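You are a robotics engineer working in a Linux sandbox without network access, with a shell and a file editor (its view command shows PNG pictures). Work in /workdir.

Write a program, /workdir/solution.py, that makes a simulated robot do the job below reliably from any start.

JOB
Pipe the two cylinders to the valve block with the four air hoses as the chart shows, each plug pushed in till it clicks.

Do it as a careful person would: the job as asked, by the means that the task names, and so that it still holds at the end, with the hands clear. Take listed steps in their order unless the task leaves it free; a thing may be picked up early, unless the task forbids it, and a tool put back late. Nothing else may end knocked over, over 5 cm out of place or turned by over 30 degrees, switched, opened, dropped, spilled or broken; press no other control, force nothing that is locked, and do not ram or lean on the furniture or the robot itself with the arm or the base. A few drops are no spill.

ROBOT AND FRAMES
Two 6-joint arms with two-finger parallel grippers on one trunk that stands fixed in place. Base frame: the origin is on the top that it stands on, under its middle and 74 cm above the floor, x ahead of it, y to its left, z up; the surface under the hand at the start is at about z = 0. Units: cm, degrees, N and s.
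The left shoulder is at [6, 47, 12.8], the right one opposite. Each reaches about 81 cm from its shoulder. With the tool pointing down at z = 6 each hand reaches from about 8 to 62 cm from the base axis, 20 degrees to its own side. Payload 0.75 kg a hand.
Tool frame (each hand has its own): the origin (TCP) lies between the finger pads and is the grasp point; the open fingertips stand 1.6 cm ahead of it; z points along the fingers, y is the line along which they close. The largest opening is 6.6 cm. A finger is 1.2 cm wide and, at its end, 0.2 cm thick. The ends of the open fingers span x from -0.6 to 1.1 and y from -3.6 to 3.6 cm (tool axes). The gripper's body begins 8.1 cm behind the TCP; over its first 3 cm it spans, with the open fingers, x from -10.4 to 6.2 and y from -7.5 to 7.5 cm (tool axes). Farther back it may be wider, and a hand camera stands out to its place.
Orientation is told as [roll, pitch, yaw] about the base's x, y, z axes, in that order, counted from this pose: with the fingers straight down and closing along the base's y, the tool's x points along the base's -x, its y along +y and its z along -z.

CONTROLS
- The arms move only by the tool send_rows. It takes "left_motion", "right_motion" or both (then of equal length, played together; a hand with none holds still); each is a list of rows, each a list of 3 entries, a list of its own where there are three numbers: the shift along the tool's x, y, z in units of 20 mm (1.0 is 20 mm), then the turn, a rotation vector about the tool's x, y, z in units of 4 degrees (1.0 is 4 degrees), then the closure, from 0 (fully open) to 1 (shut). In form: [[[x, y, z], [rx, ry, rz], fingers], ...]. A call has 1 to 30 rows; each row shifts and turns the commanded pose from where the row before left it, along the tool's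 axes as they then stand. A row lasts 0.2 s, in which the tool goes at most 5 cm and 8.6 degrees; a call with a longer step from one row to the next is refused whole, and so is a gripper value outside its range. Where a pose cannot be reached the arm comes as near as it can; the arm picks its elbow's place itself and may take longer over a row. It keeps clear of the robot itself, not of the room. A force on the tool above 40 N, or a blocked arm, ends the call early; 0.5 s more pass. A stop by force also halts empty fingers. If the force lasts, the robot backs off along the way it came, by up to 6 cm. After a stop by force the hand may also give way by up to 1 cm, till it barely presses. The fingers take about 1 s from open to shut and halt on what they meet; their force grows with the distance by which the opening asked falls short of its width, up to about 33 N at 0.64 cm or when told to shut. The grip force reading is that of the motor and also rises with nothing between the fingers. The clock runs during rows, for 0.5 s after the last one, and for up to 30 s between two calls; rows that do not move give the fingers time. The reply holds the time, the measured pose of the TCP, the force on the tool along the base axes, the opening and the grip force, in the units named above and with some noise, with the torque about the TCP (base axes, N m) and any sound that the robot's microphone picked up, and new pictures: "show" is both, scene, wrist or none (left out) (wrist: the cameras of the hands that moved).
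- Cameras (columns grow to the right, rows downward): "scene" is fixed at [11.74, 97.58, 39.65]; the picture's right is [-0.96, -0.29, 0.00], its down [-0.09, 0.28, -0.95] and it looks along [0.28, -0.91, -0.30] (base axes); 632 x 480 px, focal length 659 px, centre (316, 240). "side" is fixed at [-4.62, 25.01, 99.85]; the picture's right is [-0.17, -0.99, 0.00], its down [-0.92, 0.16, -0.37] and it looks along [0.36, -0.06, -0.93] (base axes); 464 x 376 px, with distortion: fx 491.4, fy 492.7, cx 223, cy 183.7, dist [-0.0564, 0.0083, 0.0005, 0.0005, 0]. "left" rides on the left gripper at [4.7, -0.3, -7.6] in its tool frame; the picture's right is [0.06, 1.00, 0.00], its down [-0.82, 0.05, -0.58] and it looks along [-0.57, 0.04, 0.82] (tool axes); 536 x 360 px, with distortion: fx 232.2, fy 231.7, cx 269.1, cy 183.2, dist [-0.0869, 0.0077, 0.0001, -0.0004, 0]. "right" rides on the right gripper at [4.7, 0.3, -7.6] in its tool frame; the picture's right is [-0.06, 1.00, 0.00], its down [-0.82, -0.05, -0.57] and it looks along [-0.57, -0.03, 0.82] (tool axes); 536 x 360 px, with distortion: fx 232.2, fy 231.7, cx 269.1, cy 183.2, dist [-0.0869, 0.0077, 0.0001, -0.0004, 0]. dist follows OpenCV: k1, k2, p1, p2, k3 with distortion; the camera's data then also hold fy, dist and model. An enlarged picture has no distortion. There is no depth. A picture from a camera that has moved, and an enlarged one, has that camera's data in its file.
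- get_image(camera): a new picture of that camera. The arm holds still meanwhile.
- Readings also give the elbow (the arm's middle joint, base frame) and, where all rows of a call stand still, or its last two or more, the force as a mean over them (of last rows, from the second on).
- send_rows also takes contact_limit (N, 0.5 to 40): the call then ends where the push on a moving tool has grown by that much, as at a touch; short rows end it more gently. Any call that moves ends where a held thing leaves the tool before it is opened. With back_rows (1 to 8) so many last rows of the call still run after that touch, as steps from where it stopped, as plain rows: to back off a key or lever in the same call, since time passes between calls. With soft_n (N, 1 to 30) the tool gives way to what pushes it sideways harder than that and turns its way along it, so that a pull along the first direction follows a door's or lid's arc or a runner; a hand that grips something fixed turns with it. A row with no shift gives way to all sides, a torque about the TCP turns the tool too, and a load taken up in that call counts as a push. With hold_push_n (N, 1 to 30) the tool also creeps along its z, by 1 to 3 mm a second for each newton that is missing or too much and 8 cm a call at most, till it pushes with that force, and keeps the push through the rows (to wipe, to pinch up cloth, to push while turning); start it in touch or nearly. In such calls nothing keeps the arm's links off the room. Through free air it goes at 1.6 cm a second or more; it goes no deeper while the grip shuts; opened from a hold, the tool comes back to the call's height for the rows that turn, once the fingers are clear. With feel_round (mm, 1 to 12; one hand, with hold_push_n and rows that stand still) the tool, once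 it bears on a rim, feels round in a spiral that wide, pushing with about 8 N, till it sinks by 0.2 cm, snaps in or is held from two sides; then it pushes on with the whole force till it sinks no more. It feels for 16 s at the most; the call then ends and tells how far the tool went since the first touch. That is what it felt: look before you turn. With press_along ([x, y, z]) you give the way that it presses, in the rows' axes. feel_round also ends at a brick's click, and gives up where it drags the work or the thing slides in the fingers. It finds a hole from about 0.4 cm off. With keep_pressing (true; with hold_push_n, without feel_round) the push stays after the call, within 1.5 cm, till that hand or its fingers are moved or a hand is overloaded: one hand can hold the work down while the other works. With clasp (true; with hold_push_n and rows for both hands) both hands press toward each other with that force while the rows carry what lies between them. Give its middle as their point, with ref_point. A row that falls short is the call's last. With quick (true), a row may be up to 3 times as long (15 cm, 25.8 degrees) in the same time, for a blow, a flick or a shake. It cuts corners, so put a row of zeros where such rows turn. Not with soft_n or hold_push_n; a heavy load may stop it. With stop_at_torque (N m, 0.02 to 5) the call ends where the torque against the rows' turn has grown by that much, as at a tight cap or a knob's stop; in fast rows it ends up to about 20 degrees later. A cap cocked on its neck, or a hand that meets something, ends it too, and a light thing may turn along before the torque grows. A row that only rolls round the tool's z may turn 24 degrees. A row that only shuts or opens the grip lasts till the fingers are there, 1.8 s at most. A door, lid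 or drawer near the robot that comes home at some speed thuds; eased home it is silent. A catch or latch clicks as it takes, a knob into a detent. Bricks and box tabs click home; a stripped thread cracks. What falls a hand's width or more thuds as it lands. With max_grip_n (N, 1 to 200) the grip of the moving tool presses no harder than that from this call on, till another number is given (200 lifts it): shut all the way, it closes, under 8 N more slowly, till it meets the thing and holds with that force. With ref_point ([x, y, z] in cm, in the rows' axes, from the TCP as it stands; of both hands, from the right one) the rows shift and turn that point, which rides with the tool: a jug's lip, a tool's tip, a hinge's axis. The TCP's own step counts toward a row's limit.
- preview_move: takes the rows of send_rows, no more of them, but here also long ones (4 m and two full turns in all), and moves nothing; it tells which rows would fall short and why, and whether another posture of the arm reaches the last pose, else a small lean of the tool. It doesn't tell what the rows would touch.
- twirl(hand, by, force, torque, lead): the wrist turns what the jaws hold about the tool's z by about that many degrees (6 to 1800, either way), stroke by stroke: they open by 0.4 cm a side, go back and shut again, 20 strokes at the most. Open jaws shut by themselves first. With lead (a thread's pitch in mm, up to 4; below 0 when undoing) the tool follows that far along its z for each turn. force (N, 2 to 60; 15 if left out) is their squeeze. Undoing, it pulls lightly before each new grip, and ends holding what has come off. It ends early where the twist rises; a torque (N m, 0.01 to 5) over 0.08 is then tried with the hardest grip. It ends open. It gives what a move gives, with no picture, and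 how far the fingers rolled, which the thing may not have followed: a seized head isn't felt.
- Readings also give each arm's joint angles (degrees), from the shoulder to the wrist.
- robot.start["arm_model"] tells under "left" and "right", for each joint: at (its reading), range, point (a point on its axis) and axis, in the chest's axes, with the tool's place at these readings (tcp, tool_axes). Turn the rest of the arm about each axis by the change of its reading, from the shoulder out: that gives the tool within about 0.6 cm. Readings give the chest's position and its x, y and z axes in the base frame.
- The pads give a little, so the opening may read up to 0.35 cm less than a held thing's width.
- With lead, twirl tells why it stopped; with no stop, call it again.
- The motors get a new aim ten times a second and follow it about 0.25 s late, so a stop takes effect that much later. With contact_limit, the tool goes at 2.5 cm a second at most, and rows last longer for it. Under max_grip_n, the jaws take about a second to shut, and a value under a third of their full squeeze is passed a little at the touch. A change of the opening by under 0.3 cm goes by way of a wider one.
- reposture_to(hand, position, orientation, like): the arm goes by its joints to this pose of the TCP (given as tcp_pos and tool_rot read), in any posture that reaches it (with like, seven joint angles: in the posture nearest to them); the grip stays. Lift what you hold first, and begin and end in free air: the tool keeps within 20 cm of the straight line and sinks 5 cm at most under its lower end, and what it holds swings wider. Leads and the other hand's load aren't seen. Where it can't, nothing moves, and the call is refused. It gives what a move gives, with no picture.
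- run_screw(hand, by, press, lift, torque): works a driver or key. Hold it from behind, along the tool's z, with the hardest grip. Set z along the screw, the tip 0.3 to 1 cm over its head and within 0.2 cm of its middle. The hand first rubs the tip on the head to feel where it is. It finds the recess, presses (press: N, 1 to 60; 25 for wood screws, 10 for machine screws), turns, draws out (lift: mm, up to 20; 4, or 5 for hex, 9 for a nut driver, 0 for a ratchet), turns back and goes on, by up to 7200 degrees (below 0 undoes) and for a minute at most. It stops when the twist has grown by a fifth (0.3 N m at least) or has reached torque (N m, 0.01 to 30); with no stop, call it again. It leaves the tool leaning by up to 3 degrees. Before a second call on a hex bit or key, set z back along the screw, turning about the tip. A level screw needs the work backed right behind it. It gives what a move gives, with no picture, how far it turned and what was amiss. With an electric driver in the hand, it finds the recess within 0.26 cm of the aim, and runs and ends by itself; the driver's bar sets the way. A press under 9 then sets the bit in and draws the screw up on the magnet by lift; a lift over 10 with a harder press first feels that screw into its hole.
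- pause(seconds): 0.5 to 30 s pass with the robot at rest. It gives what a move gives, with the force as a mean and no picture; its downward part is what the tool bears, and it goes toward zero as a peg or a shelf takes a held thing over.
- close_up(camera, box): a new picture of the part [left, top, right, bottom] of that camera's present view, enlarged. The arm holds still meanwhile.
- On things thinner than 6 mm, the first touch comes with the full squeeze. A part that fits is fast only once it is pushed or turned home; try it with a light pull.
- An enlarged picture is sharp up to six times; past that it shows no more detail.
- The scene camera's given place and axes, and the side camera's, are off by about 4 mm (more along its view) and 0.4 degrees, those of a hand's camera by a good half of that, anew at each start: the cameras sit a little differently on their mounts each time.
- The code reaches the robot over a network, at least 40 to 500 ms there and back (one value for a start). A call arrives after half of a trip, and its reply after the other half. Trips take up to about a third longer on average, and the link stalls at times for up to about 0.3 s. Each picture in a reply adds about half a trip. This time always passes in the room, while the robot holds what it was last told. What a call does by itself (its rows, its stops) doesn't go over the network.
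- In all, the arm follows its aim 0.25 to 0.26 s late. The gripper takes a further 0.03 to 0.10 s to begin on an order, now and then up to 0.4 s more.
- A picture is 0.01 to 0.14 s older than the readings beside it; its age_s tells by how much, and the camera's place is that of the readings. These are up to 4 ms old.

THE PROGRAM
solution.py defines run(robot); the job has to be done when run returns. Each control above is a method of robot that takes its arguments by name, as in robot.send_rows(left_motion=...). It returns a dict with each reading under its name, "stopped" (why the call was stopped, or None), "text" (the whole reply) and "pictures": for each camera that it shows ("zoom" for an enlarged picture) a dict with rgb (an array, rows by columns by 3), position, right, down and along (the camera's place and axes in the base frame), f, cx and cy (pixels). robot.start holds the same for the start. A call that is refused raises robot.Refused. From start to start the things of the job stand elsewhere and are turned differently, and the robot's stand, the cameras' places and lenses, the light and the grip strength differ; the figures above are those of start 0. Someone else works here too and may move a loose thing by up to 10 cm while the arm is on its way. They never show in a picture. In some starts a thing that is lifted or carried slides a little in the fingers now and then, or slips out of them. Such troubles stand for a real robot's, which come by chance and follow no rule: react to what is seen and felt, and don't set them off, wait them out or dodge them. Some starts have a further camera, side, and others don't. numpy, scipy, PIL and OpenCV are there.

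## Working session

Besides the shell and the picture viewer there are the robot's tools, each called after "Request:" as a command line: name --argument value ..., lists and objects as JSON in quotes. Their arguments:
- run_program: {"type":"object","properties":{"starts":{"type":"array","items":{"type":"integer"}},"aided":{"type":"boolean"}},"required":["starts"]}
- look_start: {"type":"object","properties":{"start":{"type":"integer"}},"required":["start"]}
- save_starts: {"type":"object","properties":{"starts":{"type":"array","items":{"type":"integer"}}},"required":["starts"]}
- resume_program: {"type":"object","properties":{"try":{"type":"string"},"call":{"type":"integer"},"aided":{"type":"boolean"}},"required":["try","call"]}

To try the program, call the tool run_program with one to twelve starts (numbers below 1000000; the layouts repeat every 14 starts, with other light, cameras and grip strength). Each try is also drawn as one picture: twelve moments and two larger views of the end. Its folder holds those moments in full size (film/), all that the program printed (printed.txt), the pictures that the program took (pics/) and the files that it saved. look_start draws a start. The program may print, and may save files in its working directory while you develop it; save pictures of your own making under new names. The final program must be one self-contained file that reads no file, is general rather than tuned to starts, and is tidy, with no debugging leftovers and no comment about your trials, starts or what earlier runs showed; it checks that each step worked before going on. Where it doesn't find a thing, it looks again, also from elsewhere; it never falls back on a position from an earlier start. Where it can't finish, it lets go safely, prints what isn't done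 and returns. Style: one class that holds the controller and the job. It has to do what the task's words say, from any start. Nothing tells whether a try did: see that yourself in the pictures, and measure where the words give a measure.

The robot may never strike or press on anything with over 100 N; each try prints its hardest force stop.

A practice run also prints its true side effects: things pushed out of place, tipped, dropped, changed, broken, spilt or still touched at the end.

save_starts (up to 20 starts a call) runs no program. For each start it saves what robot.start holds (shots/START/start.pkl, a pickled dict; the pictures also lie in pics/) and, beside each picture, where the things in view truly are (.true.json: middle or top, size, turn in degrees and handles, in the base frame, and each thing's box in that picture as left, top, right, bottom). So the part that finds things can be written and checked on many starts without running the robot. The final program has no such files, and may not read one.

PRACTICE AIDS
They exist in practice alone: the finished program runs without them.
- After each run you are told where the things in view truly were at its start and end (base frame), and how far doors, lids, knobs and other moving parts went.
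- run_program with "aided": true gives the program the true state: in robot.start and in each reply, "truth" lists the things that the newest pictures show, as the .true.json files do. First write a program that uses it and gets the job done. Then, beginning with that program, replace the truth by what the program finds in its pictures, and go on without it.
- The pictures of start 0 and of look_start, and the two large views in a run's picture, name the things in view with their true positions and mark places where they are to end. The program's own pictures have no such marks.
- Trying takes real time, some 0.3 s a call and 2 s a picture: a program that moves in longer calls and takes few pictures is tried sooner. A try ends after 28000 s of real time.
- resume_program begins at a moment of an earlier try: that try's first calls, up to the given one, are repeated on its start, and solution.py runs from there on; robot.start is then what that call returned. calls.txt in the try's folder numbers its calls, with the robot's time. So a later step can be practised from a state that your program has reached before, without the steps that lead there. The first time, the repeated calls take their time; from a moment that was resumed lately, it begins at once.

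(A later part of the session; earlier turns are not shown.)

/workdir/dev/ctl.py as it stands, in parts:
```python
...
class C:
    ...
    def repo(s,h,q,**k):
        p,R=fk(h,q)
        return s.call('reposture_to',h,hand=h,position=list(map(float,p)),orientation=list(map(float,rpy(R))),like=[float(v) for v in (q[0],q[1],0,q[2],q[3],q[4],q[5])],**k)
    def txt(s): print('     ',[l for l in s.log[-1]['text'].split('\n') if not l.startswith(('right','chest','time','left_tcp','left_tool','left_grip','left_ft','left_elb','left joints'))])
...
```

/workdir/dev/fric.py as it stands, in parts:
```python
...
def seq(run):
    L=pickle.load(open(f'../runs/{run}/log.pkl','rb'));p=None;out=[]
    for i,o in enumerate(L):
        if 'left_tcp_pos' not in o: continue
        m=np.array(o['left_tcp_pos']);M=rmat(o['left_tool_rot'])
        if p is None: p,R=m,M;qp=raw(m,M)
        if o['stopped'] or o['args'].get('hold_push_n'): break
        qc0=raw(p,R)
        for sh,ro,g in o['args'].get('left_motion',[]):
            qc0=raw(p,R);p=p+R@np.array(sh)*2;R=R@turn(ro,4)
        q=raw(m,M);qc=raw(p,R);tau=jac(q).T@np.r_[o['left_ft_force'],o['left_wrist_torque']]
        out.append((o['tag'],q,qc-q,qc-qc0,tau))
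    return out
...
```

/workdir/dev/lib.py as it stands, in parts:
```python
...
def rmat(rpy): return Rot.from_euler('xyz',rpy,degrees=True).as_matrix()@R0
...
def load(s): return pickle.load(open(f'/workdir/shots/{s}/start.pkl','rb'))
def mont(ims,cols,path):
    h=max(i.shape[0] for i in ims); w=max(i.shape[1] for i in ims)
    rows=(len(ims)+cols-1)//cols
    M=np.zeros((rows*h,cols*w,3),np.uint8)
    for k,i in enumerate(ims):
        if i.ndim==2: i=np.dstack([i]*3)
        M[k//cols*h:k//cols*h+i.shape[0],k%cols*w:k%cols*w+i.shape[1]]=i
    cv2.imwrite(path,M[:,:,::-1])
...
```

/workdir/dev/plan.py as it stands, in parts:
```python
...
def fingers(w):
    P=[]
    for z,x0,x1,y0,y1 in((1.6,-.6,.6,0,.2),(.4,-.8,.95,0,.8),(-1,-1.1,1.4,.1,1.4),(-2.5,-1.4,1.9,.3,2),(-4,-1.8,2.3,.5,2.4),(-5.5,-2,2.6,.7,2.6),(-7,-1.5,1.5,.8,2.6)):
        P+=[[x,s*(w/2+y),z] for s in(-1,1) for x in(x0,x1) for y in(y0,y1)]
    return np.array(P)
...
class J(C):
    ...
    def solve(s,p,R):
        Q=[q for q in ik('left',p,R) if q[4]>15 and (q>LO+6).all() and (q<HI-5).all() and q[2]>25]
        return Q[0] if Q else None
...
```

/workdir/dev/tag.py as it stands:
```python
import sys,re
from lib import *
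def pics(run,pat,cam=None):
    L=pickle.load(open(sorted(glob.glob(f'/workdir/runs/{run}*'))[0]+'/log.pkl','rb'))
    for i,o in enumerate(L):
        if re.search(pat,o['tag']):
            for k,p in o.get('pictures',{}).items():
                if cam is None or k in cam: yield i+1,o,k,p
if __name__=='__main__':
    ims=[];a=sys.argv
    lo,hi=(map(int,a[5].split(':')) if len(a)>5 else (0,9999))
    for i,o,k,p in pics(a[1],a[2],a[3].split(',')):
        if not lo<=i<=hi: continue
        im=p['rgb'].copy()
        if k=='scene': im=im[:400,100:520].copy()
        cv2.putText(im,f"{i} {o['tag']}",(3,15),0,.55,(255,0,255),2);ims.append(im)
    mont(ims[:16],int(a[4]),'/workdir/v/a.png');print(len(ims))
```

View /workdir/v/a.png

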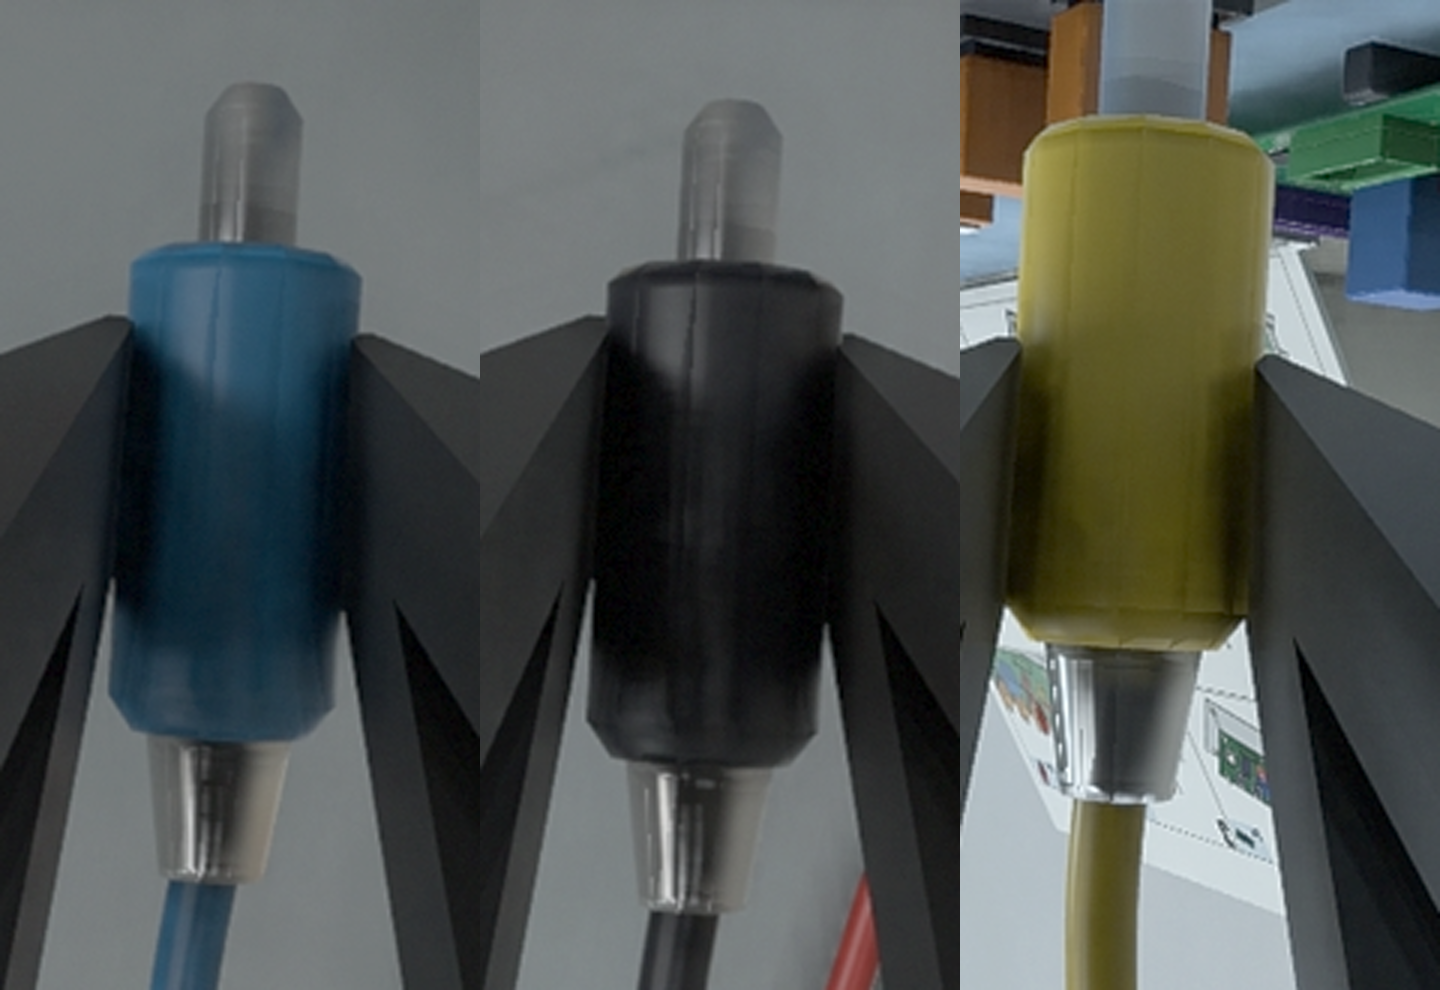

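View /workdir/v/b.png

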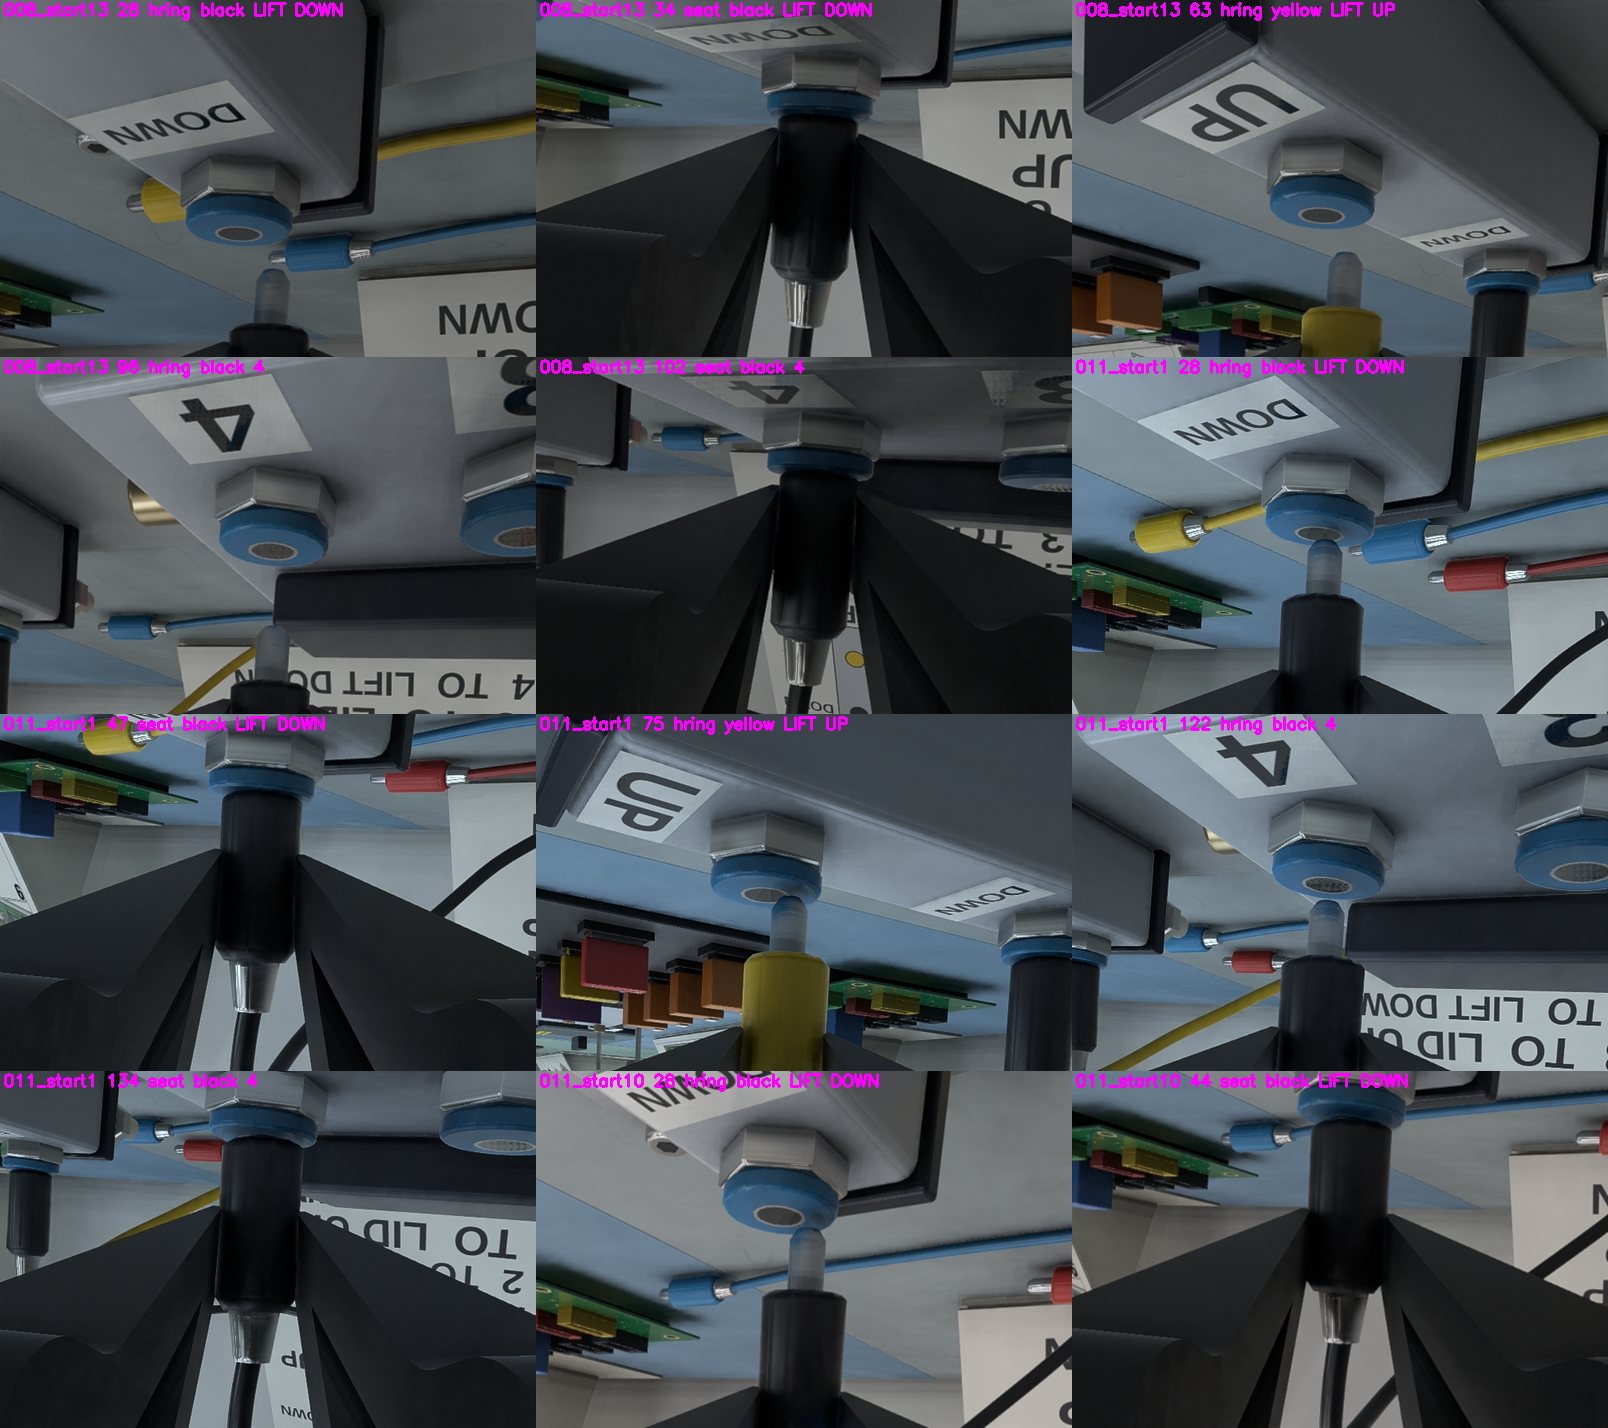

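```bash
cd /workdir/dev; cat > p1_geo.py <<'E'
from types import SimpleNamespace

import cv2
import numpy as np
from scipy import ndimage
from scipy.optimize import least_squares
from scipy.spatial.transform import Rotation

UP = np.array([0.0, 0.0, 1.0])
COLOURS = ('black', 'blue', 'red', 'yellow')

# The plate, in its own frame: the origin lies on the table under the middle of the valve row.
PORTS = {'1': (0, 5.4), '2': (0, 1.8), '3': (0, -1.8), '4': (0, -5.4),
         'LID DOWN': (5.6, 16.5), 'LID UP': (-0.8, 16.5),
         'LIFT DOWN': (5.6, -16.5), 'LIFT UP': (-0.8, -16.5)}
PORT_TOP = 4.6
FITTINGS = np.array(
    [[-5.3, 9.7, -23, 23, 0, 0.8], [-2.8, 6.3, -7.6, 7.6, 0, 3.8], [3, 6.2, -6.6, 6.6, 0, 5],
     [2.4, 3.6, -9.8, 9.8, 1.6, 2.8]]
    + [box for y in (-16.5, 16.5) for box in ([-4, 7.6, y - 1.6, y + 1.6, 0, 3.9],
                                              [7.6, 10.2, y - 0.6, y + 0.6, 1.6, 2.8])]
    + [[x - 0.9, x + 0.9, y - 0.9, y + 0.9, 0, PORT_TOP] for x, y in PORTS.values()])

# Turned parts as (place along the axis, radius). A plug's axis runs from its middle to its pin.
BARREL = ((1.2, 0.55), (1.1, 0.645), (-1.2, 0.645), (-1.4, 0.5))
PIN = ((2.2, 0.17), (2.0, 0.285), (1.2, 0.285))
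FERRULE = ((-1.4, 0.4), (-2.2, 0.3))
COLLAR = ((0, 0.8), (-0.08, 0.88), (-0.35, 0.88))
MOUTH = ((0, 0.38),)
PLUG_RADIUS, PLUG_HALF, PIN_LENGTH = 0.65, 2.2, 1.0

# The left arm.
SHOULDER = np.array([6.0, 47.0, 12.8])
UPPER_ARM, FOREARM, HAND, ELBOW_OFFSET = 30.585, 30.0, 19.97, 11.227
JOINT_LOW = np.array([-175, -104, 2, -175, -105, -175.0])
JOINT_HIGH = np.array([175, 70, 178, 175, 126, 175.0])
JOINT_PLAY = np.array([0.1, 0.5, 0.27, 0, 0, 0])
FLANGE = np.array([[0, 0, 1.0], [0, 1, 0], [-1, 0, 0]])
FINGERS_DOWN = np.diag([-1.0, 1.0, -1.0])
FULL_OPENING = 6.6
GRIP_ANGLE = 60
GRIP_AHEAD = 1.2


# Geometry

def unit(v):
    return np.asarray(v, float) / np.linalg.norm(v)


def turn(axis, degrees=1.0):
    return Rotation.from_rotvec(np.asarray(axis, float) * np.radians(degrees)).as_matrix()


def spin(axis, degrees):
    """Rotation about base axis 0, 1 or 2."""
    c, s = np.cos(np.radians(degrees)), np.sin(np.radians(degrees))
    i, j = (axis + 1) % 3, (axis + 2) % 3
    m = np.eye(3)
    m[i, i], m[i, j], m[j, i], m[j, j] = c, -s, s, c
    return m


def turn_between(a, b):
    """Rotation vector in degrees, about the axes of a, that turns a into b."""
    return Rotation.from_matrix(a.T @ b).as_rotvec(degrees=True)


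def angle_between(a, b):
    return np.degrees(np.arccos(np.clip(unit(a) @ unit(b), -1, 1)))


def level(degrees):
    return spin(2, degrees)[:, 0]


def heading_of(v):
    return np.degrees(np.arctan2(v[1], v[0]))


def frame_of(along, across):
    across = unit(across - along * (across @ along))
    return np.array([along, across, np.cross(along, across)]).T


def grip_axes(along, across, angle=GRIP_ANGLE):
    """Tool axes that hold a plug pointing along, with the jaws closing across it."""
    return frame_of(along, across) @ spin(1, 90 - angle)


def lattice(x, y, z, counts):
    spans = [np.linspace(*span, n) for span, n in zip((x, y, z), counts)]
    return np.array(np.meshgrid(*spans)).reshape(3, -1).T


def forward(q):
    base = spin(2, -q[0])
    elbow = SHOULDER + (base @ spin(1, q[1] + ELBOW_OFFSET))[:, 2] * UPPER_ARM
    fore = base @ spin(1, q[1] + q[2] - 90)
    axes = fore @ spin(0, -q[3]) @ spin(1, q[4]) @ spin(0, -q[5]) @ FLANGE
    return elbow + fore[:, 0] * FOREARM + axes[:, 2] * HAND, axes


def inverse(place, axes):
    """Joint angles for a pose, with the wrist bent forward."""
    wrist = place - axes[:, 2] * HAND - SHOULDER
    far = np.clip(np.linalg.norm(wrist), 1, UPPER_ARM + FOREARM - 1e-3)
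    swing = heading_of(wrist)
    rise = 90 - angle_between(wrist, UP)
    upper = np.degrees(np.arccos((UPPER_ARM ** 2 + far ** 2 - FOREARM ** 2) / (2 * UPPER_ARM * far)))
    lower = np.degrees(np.arccos((FOREARM ** 2 + far ** 2 - UPPER_ARM ** 2) / (2 * FOREARM * far)))
    lift = 90 - rise - upper - ELBOW_OFFSET
    m = (spin(2, swing) @ spin(1, lower - rise)).T @ axes @ FLANGE.T
    return np.array([-swing, lift, lower - rise + 90 - lift, -np.degrees(np.arctan2(m[1, 0], -m[2, 0])),
                     np.degrees(np.arccos(np.clip(m[0, 0], -1, 1))), -np.degrees(np.arctan2(m[0, 1], m[0, 2]))])


def carry_wrist(q, place, point=np.zeros(3)):
    """The first three joints that bring a point of the tool to place while the wrist's joints stay as in q."""
    def where(angles):
        tcp, axes = forward(angles)
        return tcp + axes @ point

    q = q.copy()
    for _ in range(12):
        here = where(q)
        miss = place - here
        if miss @ miss < 1e-5:
            break
        slope = np.array([(where(q + d) - here) * 10 for d in np.eye(6)[:3] / 10]).T
        q[:3] += np.clip(np.linalg.solve(slope.T @ slope + 1e-4 * np.eye(3), slope.T @ miss), -10, 10)
    return q
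E
cat > p2_see.py <<'E'
from p1_geo import *


# Pictures. A view holds a white-balanced picture, its lens, and the camera's place and axes.

def bent(view, flat):
    k1, k2 = view.bend[:2]
    square = np.minimum((flat ** 2).sum(-1, keepdims=True), 4)
    return flat * (1 + square * (k1 + square * k2))


def project(view, points):
    local = (points - view.place) @ view.axes
    return bent(view, local[..., :2] / np.maximum(local[..., 2:], 0.1)) * view.focal + view.middle


def sight(view, pixels):
    """Directions in which the pixels look."""
    flat = seen = (pixels - view.middle) / view.focal
    for _ in range(12):
        flat = flat + seen - bent(view, flat)
    rays = np.concatenate([flat, np.ones_like(flat[..., :1])], -1) @ view.axes.T
    return rays / np.linalg.norm(rays, axis=-1, keepdims=True)


def on_plane(view, pixels, point, normal=UP):
    rays = sight(view, pixels)
    return view.place + rays * ((point - view.place) @ normal / (rays @ normal))[..., None]


def sample(image, pixels):
    """The image's values at a two-dimensional array of pixels."""
    return cv2.remap(image, pixels.astype(np.float32), None, cv2.INTER_LINEAR, borderMode=cv2.BORDER_REPLICATE)


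def in_picture(view, pixels, margin=0):
    return ((pixels >= margin) & (pixels <= np.array(view.rgb.shape[1::-1]) - 1 - margin)).all(-1)


def grey_gains(rgb):
    """The factors that take the colour cast out of a picture of mostly grey things."""
    logs = np.log(rgb[::2, ::2].reshape(-1, 3) + 2.0)
    logs = logs[(logs.mean(1) > np.log(55)) & (logs.max(1) < np.log(250))]
    casts = logs - logs.mean(1, keepdims=True)
    cast = np.median(casts, 0)
    for _ in range(3):
        off = np.linalg.norm(casts - cast, axis=1)
        cast = casts[off <= np.percentile(off, 60)].mean(0)
    return np.exp(-cast).astype(np.float32)


def tint(rgb, colour):
    """How much each pixel has of a colour: as a level that mixes linearly, and as a likeness from 0 to 1."""
    r, g, b = np.moveaxis(rgb, -1, 0)
    if colour == 'black':
        bright = rgb.max(-1)
        return -bright, np.clip(1.9 - bright / (0.42 * np.percentile(bright, 75) + 5), 0, 1)
    amount, purity, full = {'red': (r - (g + b) / 2, r - np.maximum(g, b) - abs(g - b), 0.3),
                            'yellow': ((r + g) / 2 - b, np.minimum(r, g) - b - abs(r - g) / 2, 0.35),
                            'blue': (b - r, np.minimum(b - r, 2 * (g - r)), 0.4)}[colour]
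    return amount, np.clip(purity / (rgb.max(-1) + 8) / full * 1.3 - 0.3, 0, 1)


def outline(view, place_points, part, spacing=3.0):
    """Points on the silhouette of a turned part, in its own frame, with their outward normals in the picture."""
    angles = np.linspace(0, 2 * np.pi, 48, endpoint=False)
    points = np.vstack([np.c_[np.full(48, s), r * np.cos(angles), r * np.sin(angles)] for s, r in part])
    pixels = project(view, place_points(points))
    hull = cv2.convexHull(pixels.astype(np.float32), returnPoints=False).ravel()
    hull = np.r_[hull, hull[0]]
    sides = np.diff(pixels[hull], axis=0)
    lengths = np.linalg.norm(sides, axis=1) + 1e-9
    ends = np.r_[0, np.cumsum(lengths)]
    stops = np.linspace(0, ends[-1], int(np.clip(ends[-1] / spacing, 12, 300)), endpoint=False)
    side = np.searchsorted(ends, stops, 'right') - 1
    share = ((stops - ends[side]) / lengths[side])[:, None]
    normals = sides[side, ::-1] * [1, -1] / lengths[side, None]
    return points[hull[side]] * (1 - share) + points[hull[side + 1]] * share, normals, pixels[hull]


def outside(pixels, hulls, margin=2.0):
    return np.array([all(cv2.pointPolygonTest(hull.astype(np.float32), tuple(map(float, pixel)), True) < -margin
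                         for hull in hulls) for pixel in pixels], bool)


def find_edges(amount, likeness, pixels, normals, reach, sign):
    """How far along each normal the best edge lies, and its strength. The tinted side is inside for sign 1,
    outside for sign -1; for sign 0 any edge counts."""
    steps = np.arange(-reach - 3, reach + 3.1, 0.5)
    across = pixels[:, None] + normals[:, None] * steps[:, None]
    aside = normals[:, None, ::-1] * [1, -1]
    levels, likes = (sum(sample(image, across + aside * k) for k in (-1, 0, 1)) / 3 for image in (amount, likeness))
    fall = levels[:, 3:-7] - levels[:, 7:-3]
    change = np.clip((likes[:, :-10] - likes[:, 10:]) * sign, 0, 1) if sign else np.ones_like(fall)
    fall = np.maximum(fall * sign, 0) if sign else abs(fall)
    rows = np.arange(len(pixels))
    peaks = (fall[:, 1:-1] >= fall[:, :-2]) & (fall[:, 1:-1] >= fall[:, 2:])
    best = 1 + (peaks * (np.sqrt(fall) * change)[:, 1:-1] / (1 + (steps[6:-6] / reach) ** 2)).argmax(1)
    before, at, after = (fall[rows, best + k] for k in (-1, 0, 1))
    fine = np.clip((after - before) / (2 * np.maximum(2 * at - before - after, 1e-3)), -1, 1)
    strength = np.minimum(at / 12, 1) * np.minimum(change[rows, best] * 2, 1) * peaks[rows, best - 1]
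    return steps[5 + best] + fine / 2, strength


def fit_parts(view, colour, parts, centre, frame, spread, start=np.zeros(5), reaches=(8, 5, 3, 2), hidden=()):
    """Fits turned parts, given as (profile, sign of the edge, weight), to the picture's edges. The five
    unknowns are shifts along the frame's axes and tilts about its last two; spread is how far each may be off."""
    amount, likeness = tint(view.rgb, colour)
    grey = view.rgb.mean(-1)

    def placed(x, points):
        return centre + (x[:3] + points @ turn([0, x[3], x[4]]).T) @ frame.T

    x = np.array(start, float)
    for reach in reaches:
        found, covers = [], list(hidden)
        for profile, sign, weight in parts:
            points, normals, hull = outline(view, lambda p: placed(x, p), profile)
            pixels = project(view, placed(x, points))
            offsets, strength = find_edges(amount if sign else grey, likeness, pixels, normals, reach, sign)
            shown = in_picture(view, pixels, 4) & outside(pixels, hidden if sign else covers)
            found.append((points, normals, pixels + normals * offsets[:, None], strength * shown * weight))
            covers.append(hull)
        points, normals, edges, weights = (np.concatenate(column) for column in zip(*found))

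        def misses(x):
            return ((project(view, placed(x, points)) - edges) * normals).sum(1)

        for _ in range(4):
            miss = misses(x)
            trust = np.sqrt(weights / (1 + (miss / (0.25 * reach)) ** 2)) / 0.9
            pull = 1 / spread / np.sqrt(1 + (x / spread / 2) ** 2)
            slopes = np.array([(misses(x + d) - miss) * 1e3 for d in np.eye(5) / 1e3]).T
            x = x - np.linalg.lstsq(np.vstack([slopes * trust[:, None], np.diag(pull)]),
                                    np.r_[miss * trust, x * pull], rcond=None)[0]
    agree = (weights * (abs(misses(x)) < 1.2))[:len(found[0][0])]
    return SimpleNamespace(centre=placed(x, np.zeros(3)), along=frame @ turn([0, x[3], x[4]])[:, 0],
                           support=agree.mean(), hulls=covers[len(hidden):], dbg=(edges, weights, misses(x)))


def best_start(view, colour, profile, centre, frame, trials, margin=3.0):
    """Of the trial poses, given as for fit_parts, the one whose silhouette best encloses the colour."""
    likeness = cv2.GaussianBlur(tint(view.rgb, colour)[1], (0, 0), margin / 2)
    points, normals, _ = outline(view, lambda p: centre + p @ frame.T, profile, 2 * margin)
    turns = Rotation.from_rotvec(trials[:, 2:] * [0, 1, 1], degrees=True).as_matrix()
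    pixels = project(view, centre + (trials[:, None, :3] + points @ turns.transpose(0, 2, 1)) @ frame.T)
    scores = (sample(likeness, pixels - normals * margin) - sample(likeness, pixels + normals * margin)).mean(1)
    return trials[scores.argmax()]


def trial_poses(*spans):
    return np.array(np.meshgrid(*spans)).reshape(5, -1).T.astype(float)


def fit_held_plug(view, colour, centre, along):
    """The plug between the fingers. The view, the expected pose and the result are in the tool's frame."""
    frame = frame_of(along, np.eye(3)[1])
    trials = trial_poses(np.arange(-1.6, 1.61, 0.08), (-0.08, 0, 0.08), np.arange(-0.9, 0.91, 0.3), (-20, 0, 20), 0)
    start = best_start(view, colour, BARREL, centre, frame, trials)
    return fit_parts(view, colour, ((BARREL, 1, 1), (FERRULE, 0, 0.5), (PIN, 0, 0.5)), centre, frame,
                     np.array([1, 0.1, 0.5, 5, 2]), start * [1, 1, 1, 0.5, 1])


def fit_port(view, top, doubt, hidden=()):
    """The middle of the port that is expected at top."""
    frame = frame_of(UP, np.cross(UP, top - view.place))
    span = np.linspace(-doubt, doubt, int(doubt * 20) + 1)
    start = best_start(view, 'blue', COLLAR, top, frame, trial_poses(span, span, 0, 0, 0))
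    return fit_parts(view, 'blue', ((COLLAR, 1, 1), (MOUTH, -1, 1)), top, frame,
                     np.array([0.3, 0.5, 0.5, 0.3, 0.3]), start, hidden=hidden)
E
cat > vw.py <<'E'
from p2_see import *
from tag import pics,mont,rmat,load,pickle,glob
np.set_printoptions(precision=2,suppress=True,linewidth=170)
def mkview(p,gains):
    u,_,vt=np.linalg.svd(np.array([p['right'],p['down'],p['along']]).T)
    return SimpleNamespace(rgb=p['rgb']*gains,place=np.array(p['position'],float),axes=u@vt,focal=np.array([p['f'],p.get('fy',p['f'])]),middle=np.array([p['cx'],p['cy']]),bend=p.get('dist',np.zeros(5)))
s0=load(0);_v=mkview(s0['pictures']['left'],1);_R=rmat(s0['left_tool_rot'])
MT=_R.T@(_v.place-s0['left_tcp_pos']);MR=_R.T@_v.axes
def gains(run): return grey_gains(next(pics(run,'^(plate|survey)',['left']))[3]['rgb'])
def draw(v,*fits,txt=''):
    im=np.clip((v.rgb/255)**.7*255,0,255).astype(np.uint8).copy()
    for f in fits:
        for h in f.hulls: cv2.polylines(im,[(h*16).astype(np.int32)],True,(0,255,0),1,cv2.LINE_AA,4)
        for e,w,m in zip(*f.dbg):
            if w>.15 and abs(m)>1.2: cv2.circle(im,tuple(map(int,e.round())),1,(255,0,255),-1)
    cv2.putText(im,txt,(3,15),0,.5,(255,0,255),2);return im
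E
cat > t_held.py <<'E'
from vw import *
import time
HA=np.array([np.sin(np.radians(60)),0,.5]);HP=np.array([0,0,1.2])+HA*.15
ims=[]
for r in('008_start13','011_start1','011_start10'):
    g=gains(r)
    for i,o,k,p in pics(r,'^(hplug|held|seat|stuck)'):
        v=mkview(p,g);Rt=v.axes@MR.T;v.place,v.axes=MT,MR;col=o['tag'].split()[1];t=time.time()
        f=fit_held_plug(v,col,HP,HA)
        tr=[t for t in o['truth'] if t['name']==col+' hose plug'];tr=min(tr,key=lambda t:np.linalg.norm(np.array(t['centre'])-p['position'])) if tr else {}
        print(r[-2:],i,o['tag'].ljust(24),'c',f.centre,'tip',f.centre+2.2*f.along,'ang %.1f yaw %.1f sup %.2f'%(np.degrees(np.arctan2(f.along[0],f.along[2])),np.degrees(f.along[1]),f.support),'tilt %.1f'%angle_between(Rt@f.along,-UP),tr.get('tilt'),'%.2fs'%(time.time()-t))
        ims.append(draw(v,f,txt=f'{i}')[:,170:370])
mont(ims[::2][:32],8,'/workdir/v/a.png')
E
python t_held.py
```

```text
13 18 held black               c [0.42 0.13 0.51] tip [2.34 0.17 1.59] ang 60.7 yaw 1.0 sup 0.18 tilt 91.9 91 0.19s
13 24 hplug black LIFT DOWN    c [0.41 0.13 0.53] tip [2.35 0.16 1.56] ang 62.0 yaw 0.6 sup 0.17 tilt 2.0 1 0.12s
13 34 seat black LIFT DOWN     c [0.78 0.09 0.41] tip [2.69 0.1  1.51] ang 60.2 yaw 0.3 sup 0.26 tilt 2.1 2 0.11s
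13 53 held yellow              c [0.62 0.13 0.6 ] tip [2.57 0.12 1.64] ang 62.0 yaw -0.2 sup 0.26 tilt 93.0 92 0.12s
13 59 hplug yellow LIFT UP     c [0.33 0.11 1.24] tip [1.98 0.2  2.7 ] ang 48.5 yaw 2.3 sup 0.15 tilt 12.2 0 0.12s
13 69 seat yellow LIFT UP      c [0.72 0.09 0.3 ] tip [2.87 0.08 0.78] ang 77.6 yaw -0.4 sup 0.18 tilt 14.6 1 0.12s
13 88 held black               c [0.48 0.11 0.34] tip [2.43 0.14 1.37] ang 62.1 yaw 0.7 sup 0.17 tilt 93.7 91 0.12s
13 92 hplug black 4            c [0.39 0.15 1.01] tip [2.16 0.13 2.32] ang 53.4 yaw -0.5 sup 0.19 tilt 7.4 2 0.12s
13 102 seat black 4             c [0.66 0.11 0.72] tip [2.61 0.09 1.73] ang 62.5 yaw -0.6 sup 0.17 tilt 1.7 1 0.13s
13 121 held red                 c [0.25 0.15 1.05] tip [1.94 0.16 2.46] ang 50.1 yaw 0.2 sup 0.11 tilt 81.2 90 0.14s
13 127 hplug red 3              c [0.33 0.15 0.77] tip [2.01 0.22 2.19] ang 49.8 yaw 1.7 sup 0.18 tilt 10.5 1 0.14s
13 137 seat red 3               c [0.47 0.09 0.55] tip [2.44 0.21 1.52] ang 63.7 yaw 2.9 sup 0.25 tilt 4.6 10 0.12s
13 156 held yellow              c [0.67 0.13 0.72] tip [2.54 0.14 1.88] ang 58.0 yaw 0.4 sup 0.26 tilt 89.8 91 0.12s
13 160 hplug yellow 2           c [0.62 0.09 0.68] tip [2.62 0.16 1.6 ] ang 65.4 yaw 1.7 sup 0.18 tilt 4.7 2 0.12s
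13 170 seat yellow 2            c [0.01 0.13 1.04] tip [1.79 0.15 2.33] ang 54.2 yaw 0.4 sup 0.20 tilt 8.6 1 0.14s
13 189 held blue                c [0.56 0.12 1.03] tip [2.48 0.21 2.12] ang 60.5 yaw 2.5 sup 0.17 tilt 92.1 91 0.12s
13 195 hplug blue 1             c [0.49 0.1  0.66] tip [2.5  0.14 1.57] ang 65.8 yaw 1.0 sup 0.18 tilt 5.9 1 0.11s
13 205 seat blue 1              c [0.03 0.11 0.39] tip [2.1  0.17 1.15] ang 69.8 yaw 1.6 sup 0.17 tilt 7.7 15 0.12s
13 224 held red                 c [-0.02  0.02  1.1 ] tip [1.95 0.07 2.07] ang 63.8 yaw 1.3 sup 0.15 tilt 11.6 8 0.12s
13 232 hplug red LID UP         c [0.21 0.15 0.46] tip [1.98 0.18 1.77] ang 53.5 yaw 0.8 sup 0.16 tilt 6.8 17 0.12s
13 242 seat red LID UP          c [0.2  0.1  0.44] tip [2.28 0.14 1.17] ang 70.5 yaw 1.1 sup 0.04 tilt 8.5 37 0.12s
13 261 held blue                c [-0.17  0.19  0.77] tip [1.5  0.23 2.2 ] ang 49.7 yaw 1.1 sup 0.09 tilt 3.6 9 0.12s
13 269 hplug blue LID DOWN      c [-0.17  0.13  1.02] tip [1.7  0.17 2.18] ang 58.2 yaw 1.0 sup 0.16 tilt 2.6 17 0.12s
13 279 seat blue LID DOWN       c [-0.37  0.17  0.84] tip [1.45 0.12 2.08] ang 55.5 yaw -1.1 sup 0.34 tilt 6.0 8 0.11s
t1 18 held black               c [ 0.64 -0.07  1.82] tip [ 2.48 -0.07  3.03] ang 56.7 yaw -0.0 sup 0.51 tilt 87.1 91 0.12s
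t1 23 hplug black LIFT DOWN    c [ 0.65 -0.08  1.83] tip [ 2.53 -0.07  2.97] ang 58.8 yaw 0.1 sup 0.51 tilt 2.2 4 0.11s
t1 27 hplug black LIFT DOWN    c [ 0.65 -0.08  1.82] tip [ 2.54 -0.07  2.96] ang 58.8 yaw 0.1 sup 0.49 tilt 2.0 4 0.10s
t1 47 seat black LIFT DOWN     c [ 0.8  -0.08  2.21] tip [ 2.9  -0.08  2.87] ang 72.5 yaw -0.0 sup 0.35 tilt 10.4 6 0.10s
t1 65 held yellow              c [ 0.71 -0.08  1.65] tip [ 2.63 -0.07  2.71] ang 61.0 yaw 0.3 sup 0.64 tilt 92.0 91 0.11s
t1 70 hplug yellow LIFT UP     c [ 0.72 -0.08  1.58] tip [ 2.61 -0.07  2.7 ] ang 59.4 yaw 0.1 sup 0.59 tilt 1.5 3 0.10s
t1 74 hplug yellow LIFT UP     c [ 0.72 -0.08  1.57] tip [ 2.61 -0.07  2.7 ] ang 59.1 yaw 0.2 sup 0.71 tilt 1.2 2 0.11s
t1 95 seat yellow LIFT UP      c [ 0.64 -0.09  1.7 ] tip [ 2.54 -0.1   2.81] ang 59.6 yaw -0.3 sup 0.73 tilt 4.9 6 0.12s
t1 113 held black               c [ 0.64 -0.08  1.62] tip [ 2.52 -0.07  2.76] ang 58.9 yaw 0.4 sup 0.37 tilt 90.0 91 0.13s
t1 117 hplug black 4            c [ 0.62 -0.08  1.67] tip [ 2.5  -0.05  2.81] ang 58.6 yaw 0.7 sup 0.48 tilt 1.9 4 0.12s
t1 121 hplug black 4            c [ 0.63 -0.07  1.64] tip [ 2.51 -0.04  2.78] ang 58.8 yaw 0.9 sup 0.37 tilt 1.7 4 0.15s
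t1 134 seat black 4             c [ 1.   -0.08  2.39] tip [ 3.06 -0.08  3.15] ang 69.8 yaw -0.1 sup 0.25 tilt 8.1 5 0.15s
t1 152 held blue                c [ 0.59 -0.09  1.6 ] tip [ 2.49 -0.11  2.7 ] ang 59.8 yaw -0.6 sup 0.60 tilt 91.0 92 0.16s
10 18 held black               c [0.91 0.17 1.99] tip [2.81 0.12 3.09] ang 59.7 yaw -1.2 sup 0.54 tilt 90.4 91 0.15s
10 23 hplug black LIFT DOWN    c [0.92 0.18 1.93] tip [2.9  0.17 2.9 ] ang 63.8 yaw -0.2 sup 0.48 tilt 3.0 7 0.12s
10 27 hplug black LIFT DOWN    c [0.92 0.18 1.95] tip [2.88 0.17 2.94] ang 63.4 yaw -0.2 sup 0.51 tilt 2.7 8 0.12s
10 44 seat black LIFT DOWN     c [1.51 0.09 1.52] tip [3.49 0.05 2.46] ang 64.6 yaw -1.0 sup 0.28 tilt 3.5 3 0.12s
10 62 held yellow              c [0.99 0.14 1.59] tip [2.87 0.13 2.72] ang 59.0 yaw -0.2 sup 0.36 tilt 89.3 93 0.11s
10 67 hplug yellow LIFT UP     c [0.94 0.18 1.83] tip [2.96 0.17 2.7 ] ang 66.7 yaw -0.2 sup 0.75 tilt 6.1 8 0.12s
10 71 hplug yellow LIFT UP     c [0.92 0.17 1.84] tip [2.94 0.16 2.72] ang 66.6 yaw -0.3 sup 0.70 tilt 6.5 9 0.12s
10 88 seat yellow LIFT UP      c [0.52 0.19 1.81] tip [2.36 0.18 3.02] ang 56.7 yaw -0.1 sup 0.64 tilt 5.1 7 0.11s
10 106 held black               c [1.03 0.19 2.05] tip [2.92 0.21 3.18] ang 59.3 yaw 0.5 sup 0.58 tilt 90.7 92 0.12s
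10 110 hplug black 4            c [1.05 0.19 2.  ] tip [3.   0.22 3.03] ang 62.1 yaw 0.6 sup 0.47 tilt 1.0 4 0.12s
10 114 hplug black 4            c [1.09 0.18 1.94] tip [3.12 0.19 2.79] ang 67.2 yaw 0.2 sup 0.43 tilt 6.7 10 0.12s
10 131 seat black 4             c [0.95 0.18 1.77] tip [2.65 0.22 3.17] ang 50.5 yaw 1.0 sup 0.34 tilt 13.6 5 0.12s
10 149 held blue                c [1.03 0.17 2.15] tip [2.87 0.14 3.36] ang 56.6 yaw -0.7 sup 0.75 tilt 87.4 91 0.12s
10 154 hplug blue 1             c [1.1  0.17 1.99] tip [3.09 0.15 2.93] ang 64.8 yaw -0.4 sup 0.73 tilt 4.7 7 0.11s
10 158 hplug blue 1             c [1.2  0.15 1.74] tip [3.36 0.07 2.15] ang 79.3 yaw -2.0 sup 0.67 tilt 20.2 23 0.11s
10 175 stuck blue 1             c [1.19 0.14 0.9 ] tip [3.31 0.32 1.47] ang 75.0 yaw 4.6 sup 0.32 tilt 10.4 46 0.14s
10 181 seat blue 1              c [1.4  0.18 1.01] tip [3.41 0.29 1.89] ang 66.3 yaw 3.0 sup 0.27 tilt 3.9 56 0.17s
10 199 held red                 c [ 0.48 -0.09  2.59] tip [ 2.37 -0.14  3.71] ang 59.4 yaw -1.2 sup 0.06 tilt 88.6 94 0.16s
10 213 held red                 c [1.12 0.1  2.17] tip [ 3.04 -0.05  3.23] ang 61.0 yaw -3.9 sup 0.62 tilt 87.1 91 0.17s
10 219 hplug red 3              c [1.28 0.14 1.79] tip [3.42 0.1  2.28] ang 77.1 yaw -1.0 sup 0.54 tilt 16.2 22 0.16s
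10 223 hplug red 3              c [1.25 0.15 1.81] tip [3.43 0.11 2.12] ang 81.9 yaw -1.3 sup 0.62 tilt 21.7 24 0.13s
10 240 stuck red 3              c [1.01 0.18 1.69] tip [3.18 0.2  2.02] ang 81.5 yaw 0.6 sup 0.54 tilt 16.5 20 0.13s
10 246 seat red 3               c [0.65 0.14 1.33] tip [2.71 0.17 2.12] ang 69.1 yaw 0.9 sup 0.41 tilt 5.5 21 0.16s
10 264 held yellow              c [-1.46  0.05  1.93] tip [ 0.45 -0.02  3.03] ang 60.0 yaw -2.0 sup 0.00 tilt 87.9 90 0.12s
10 278 held yellow              c [-1.35 -0.11  0.79] tip [ 0.55 -0.13  1.91] ang 59.5 yaw -0.6 sup 0.00 tilt 87.3 90 0.11s
10 292 held red                 c [ 0.13 -0.12  1.91] tip [ 2.02 -0.08  3.05] ang 59.1 yaw 1.0 sup 0.00 tilt 88.3 90 0.15s
10 306 held red                 c [-0.21 -0.11  2.19] tip [ 1.69 -0.08  3.3 ] ang 59.7 yaw 0.9 sup 0.00 tilt 89.3 90 0.14s
10 320 held blue                c [0.72 0.11 0.22] tip [2.92 0.07 0.2 ] ang 90.4 yaw -0.9 sup 0.01 tilt 121.0 93 0.13s
10 334 held blue                c [-0.25 -0.01  2.29] tip [ 1.62 -0.01  3.45] ang 58.2 yaw -0.1 sup 0.00 tilt 91.0 91 0.13s
```

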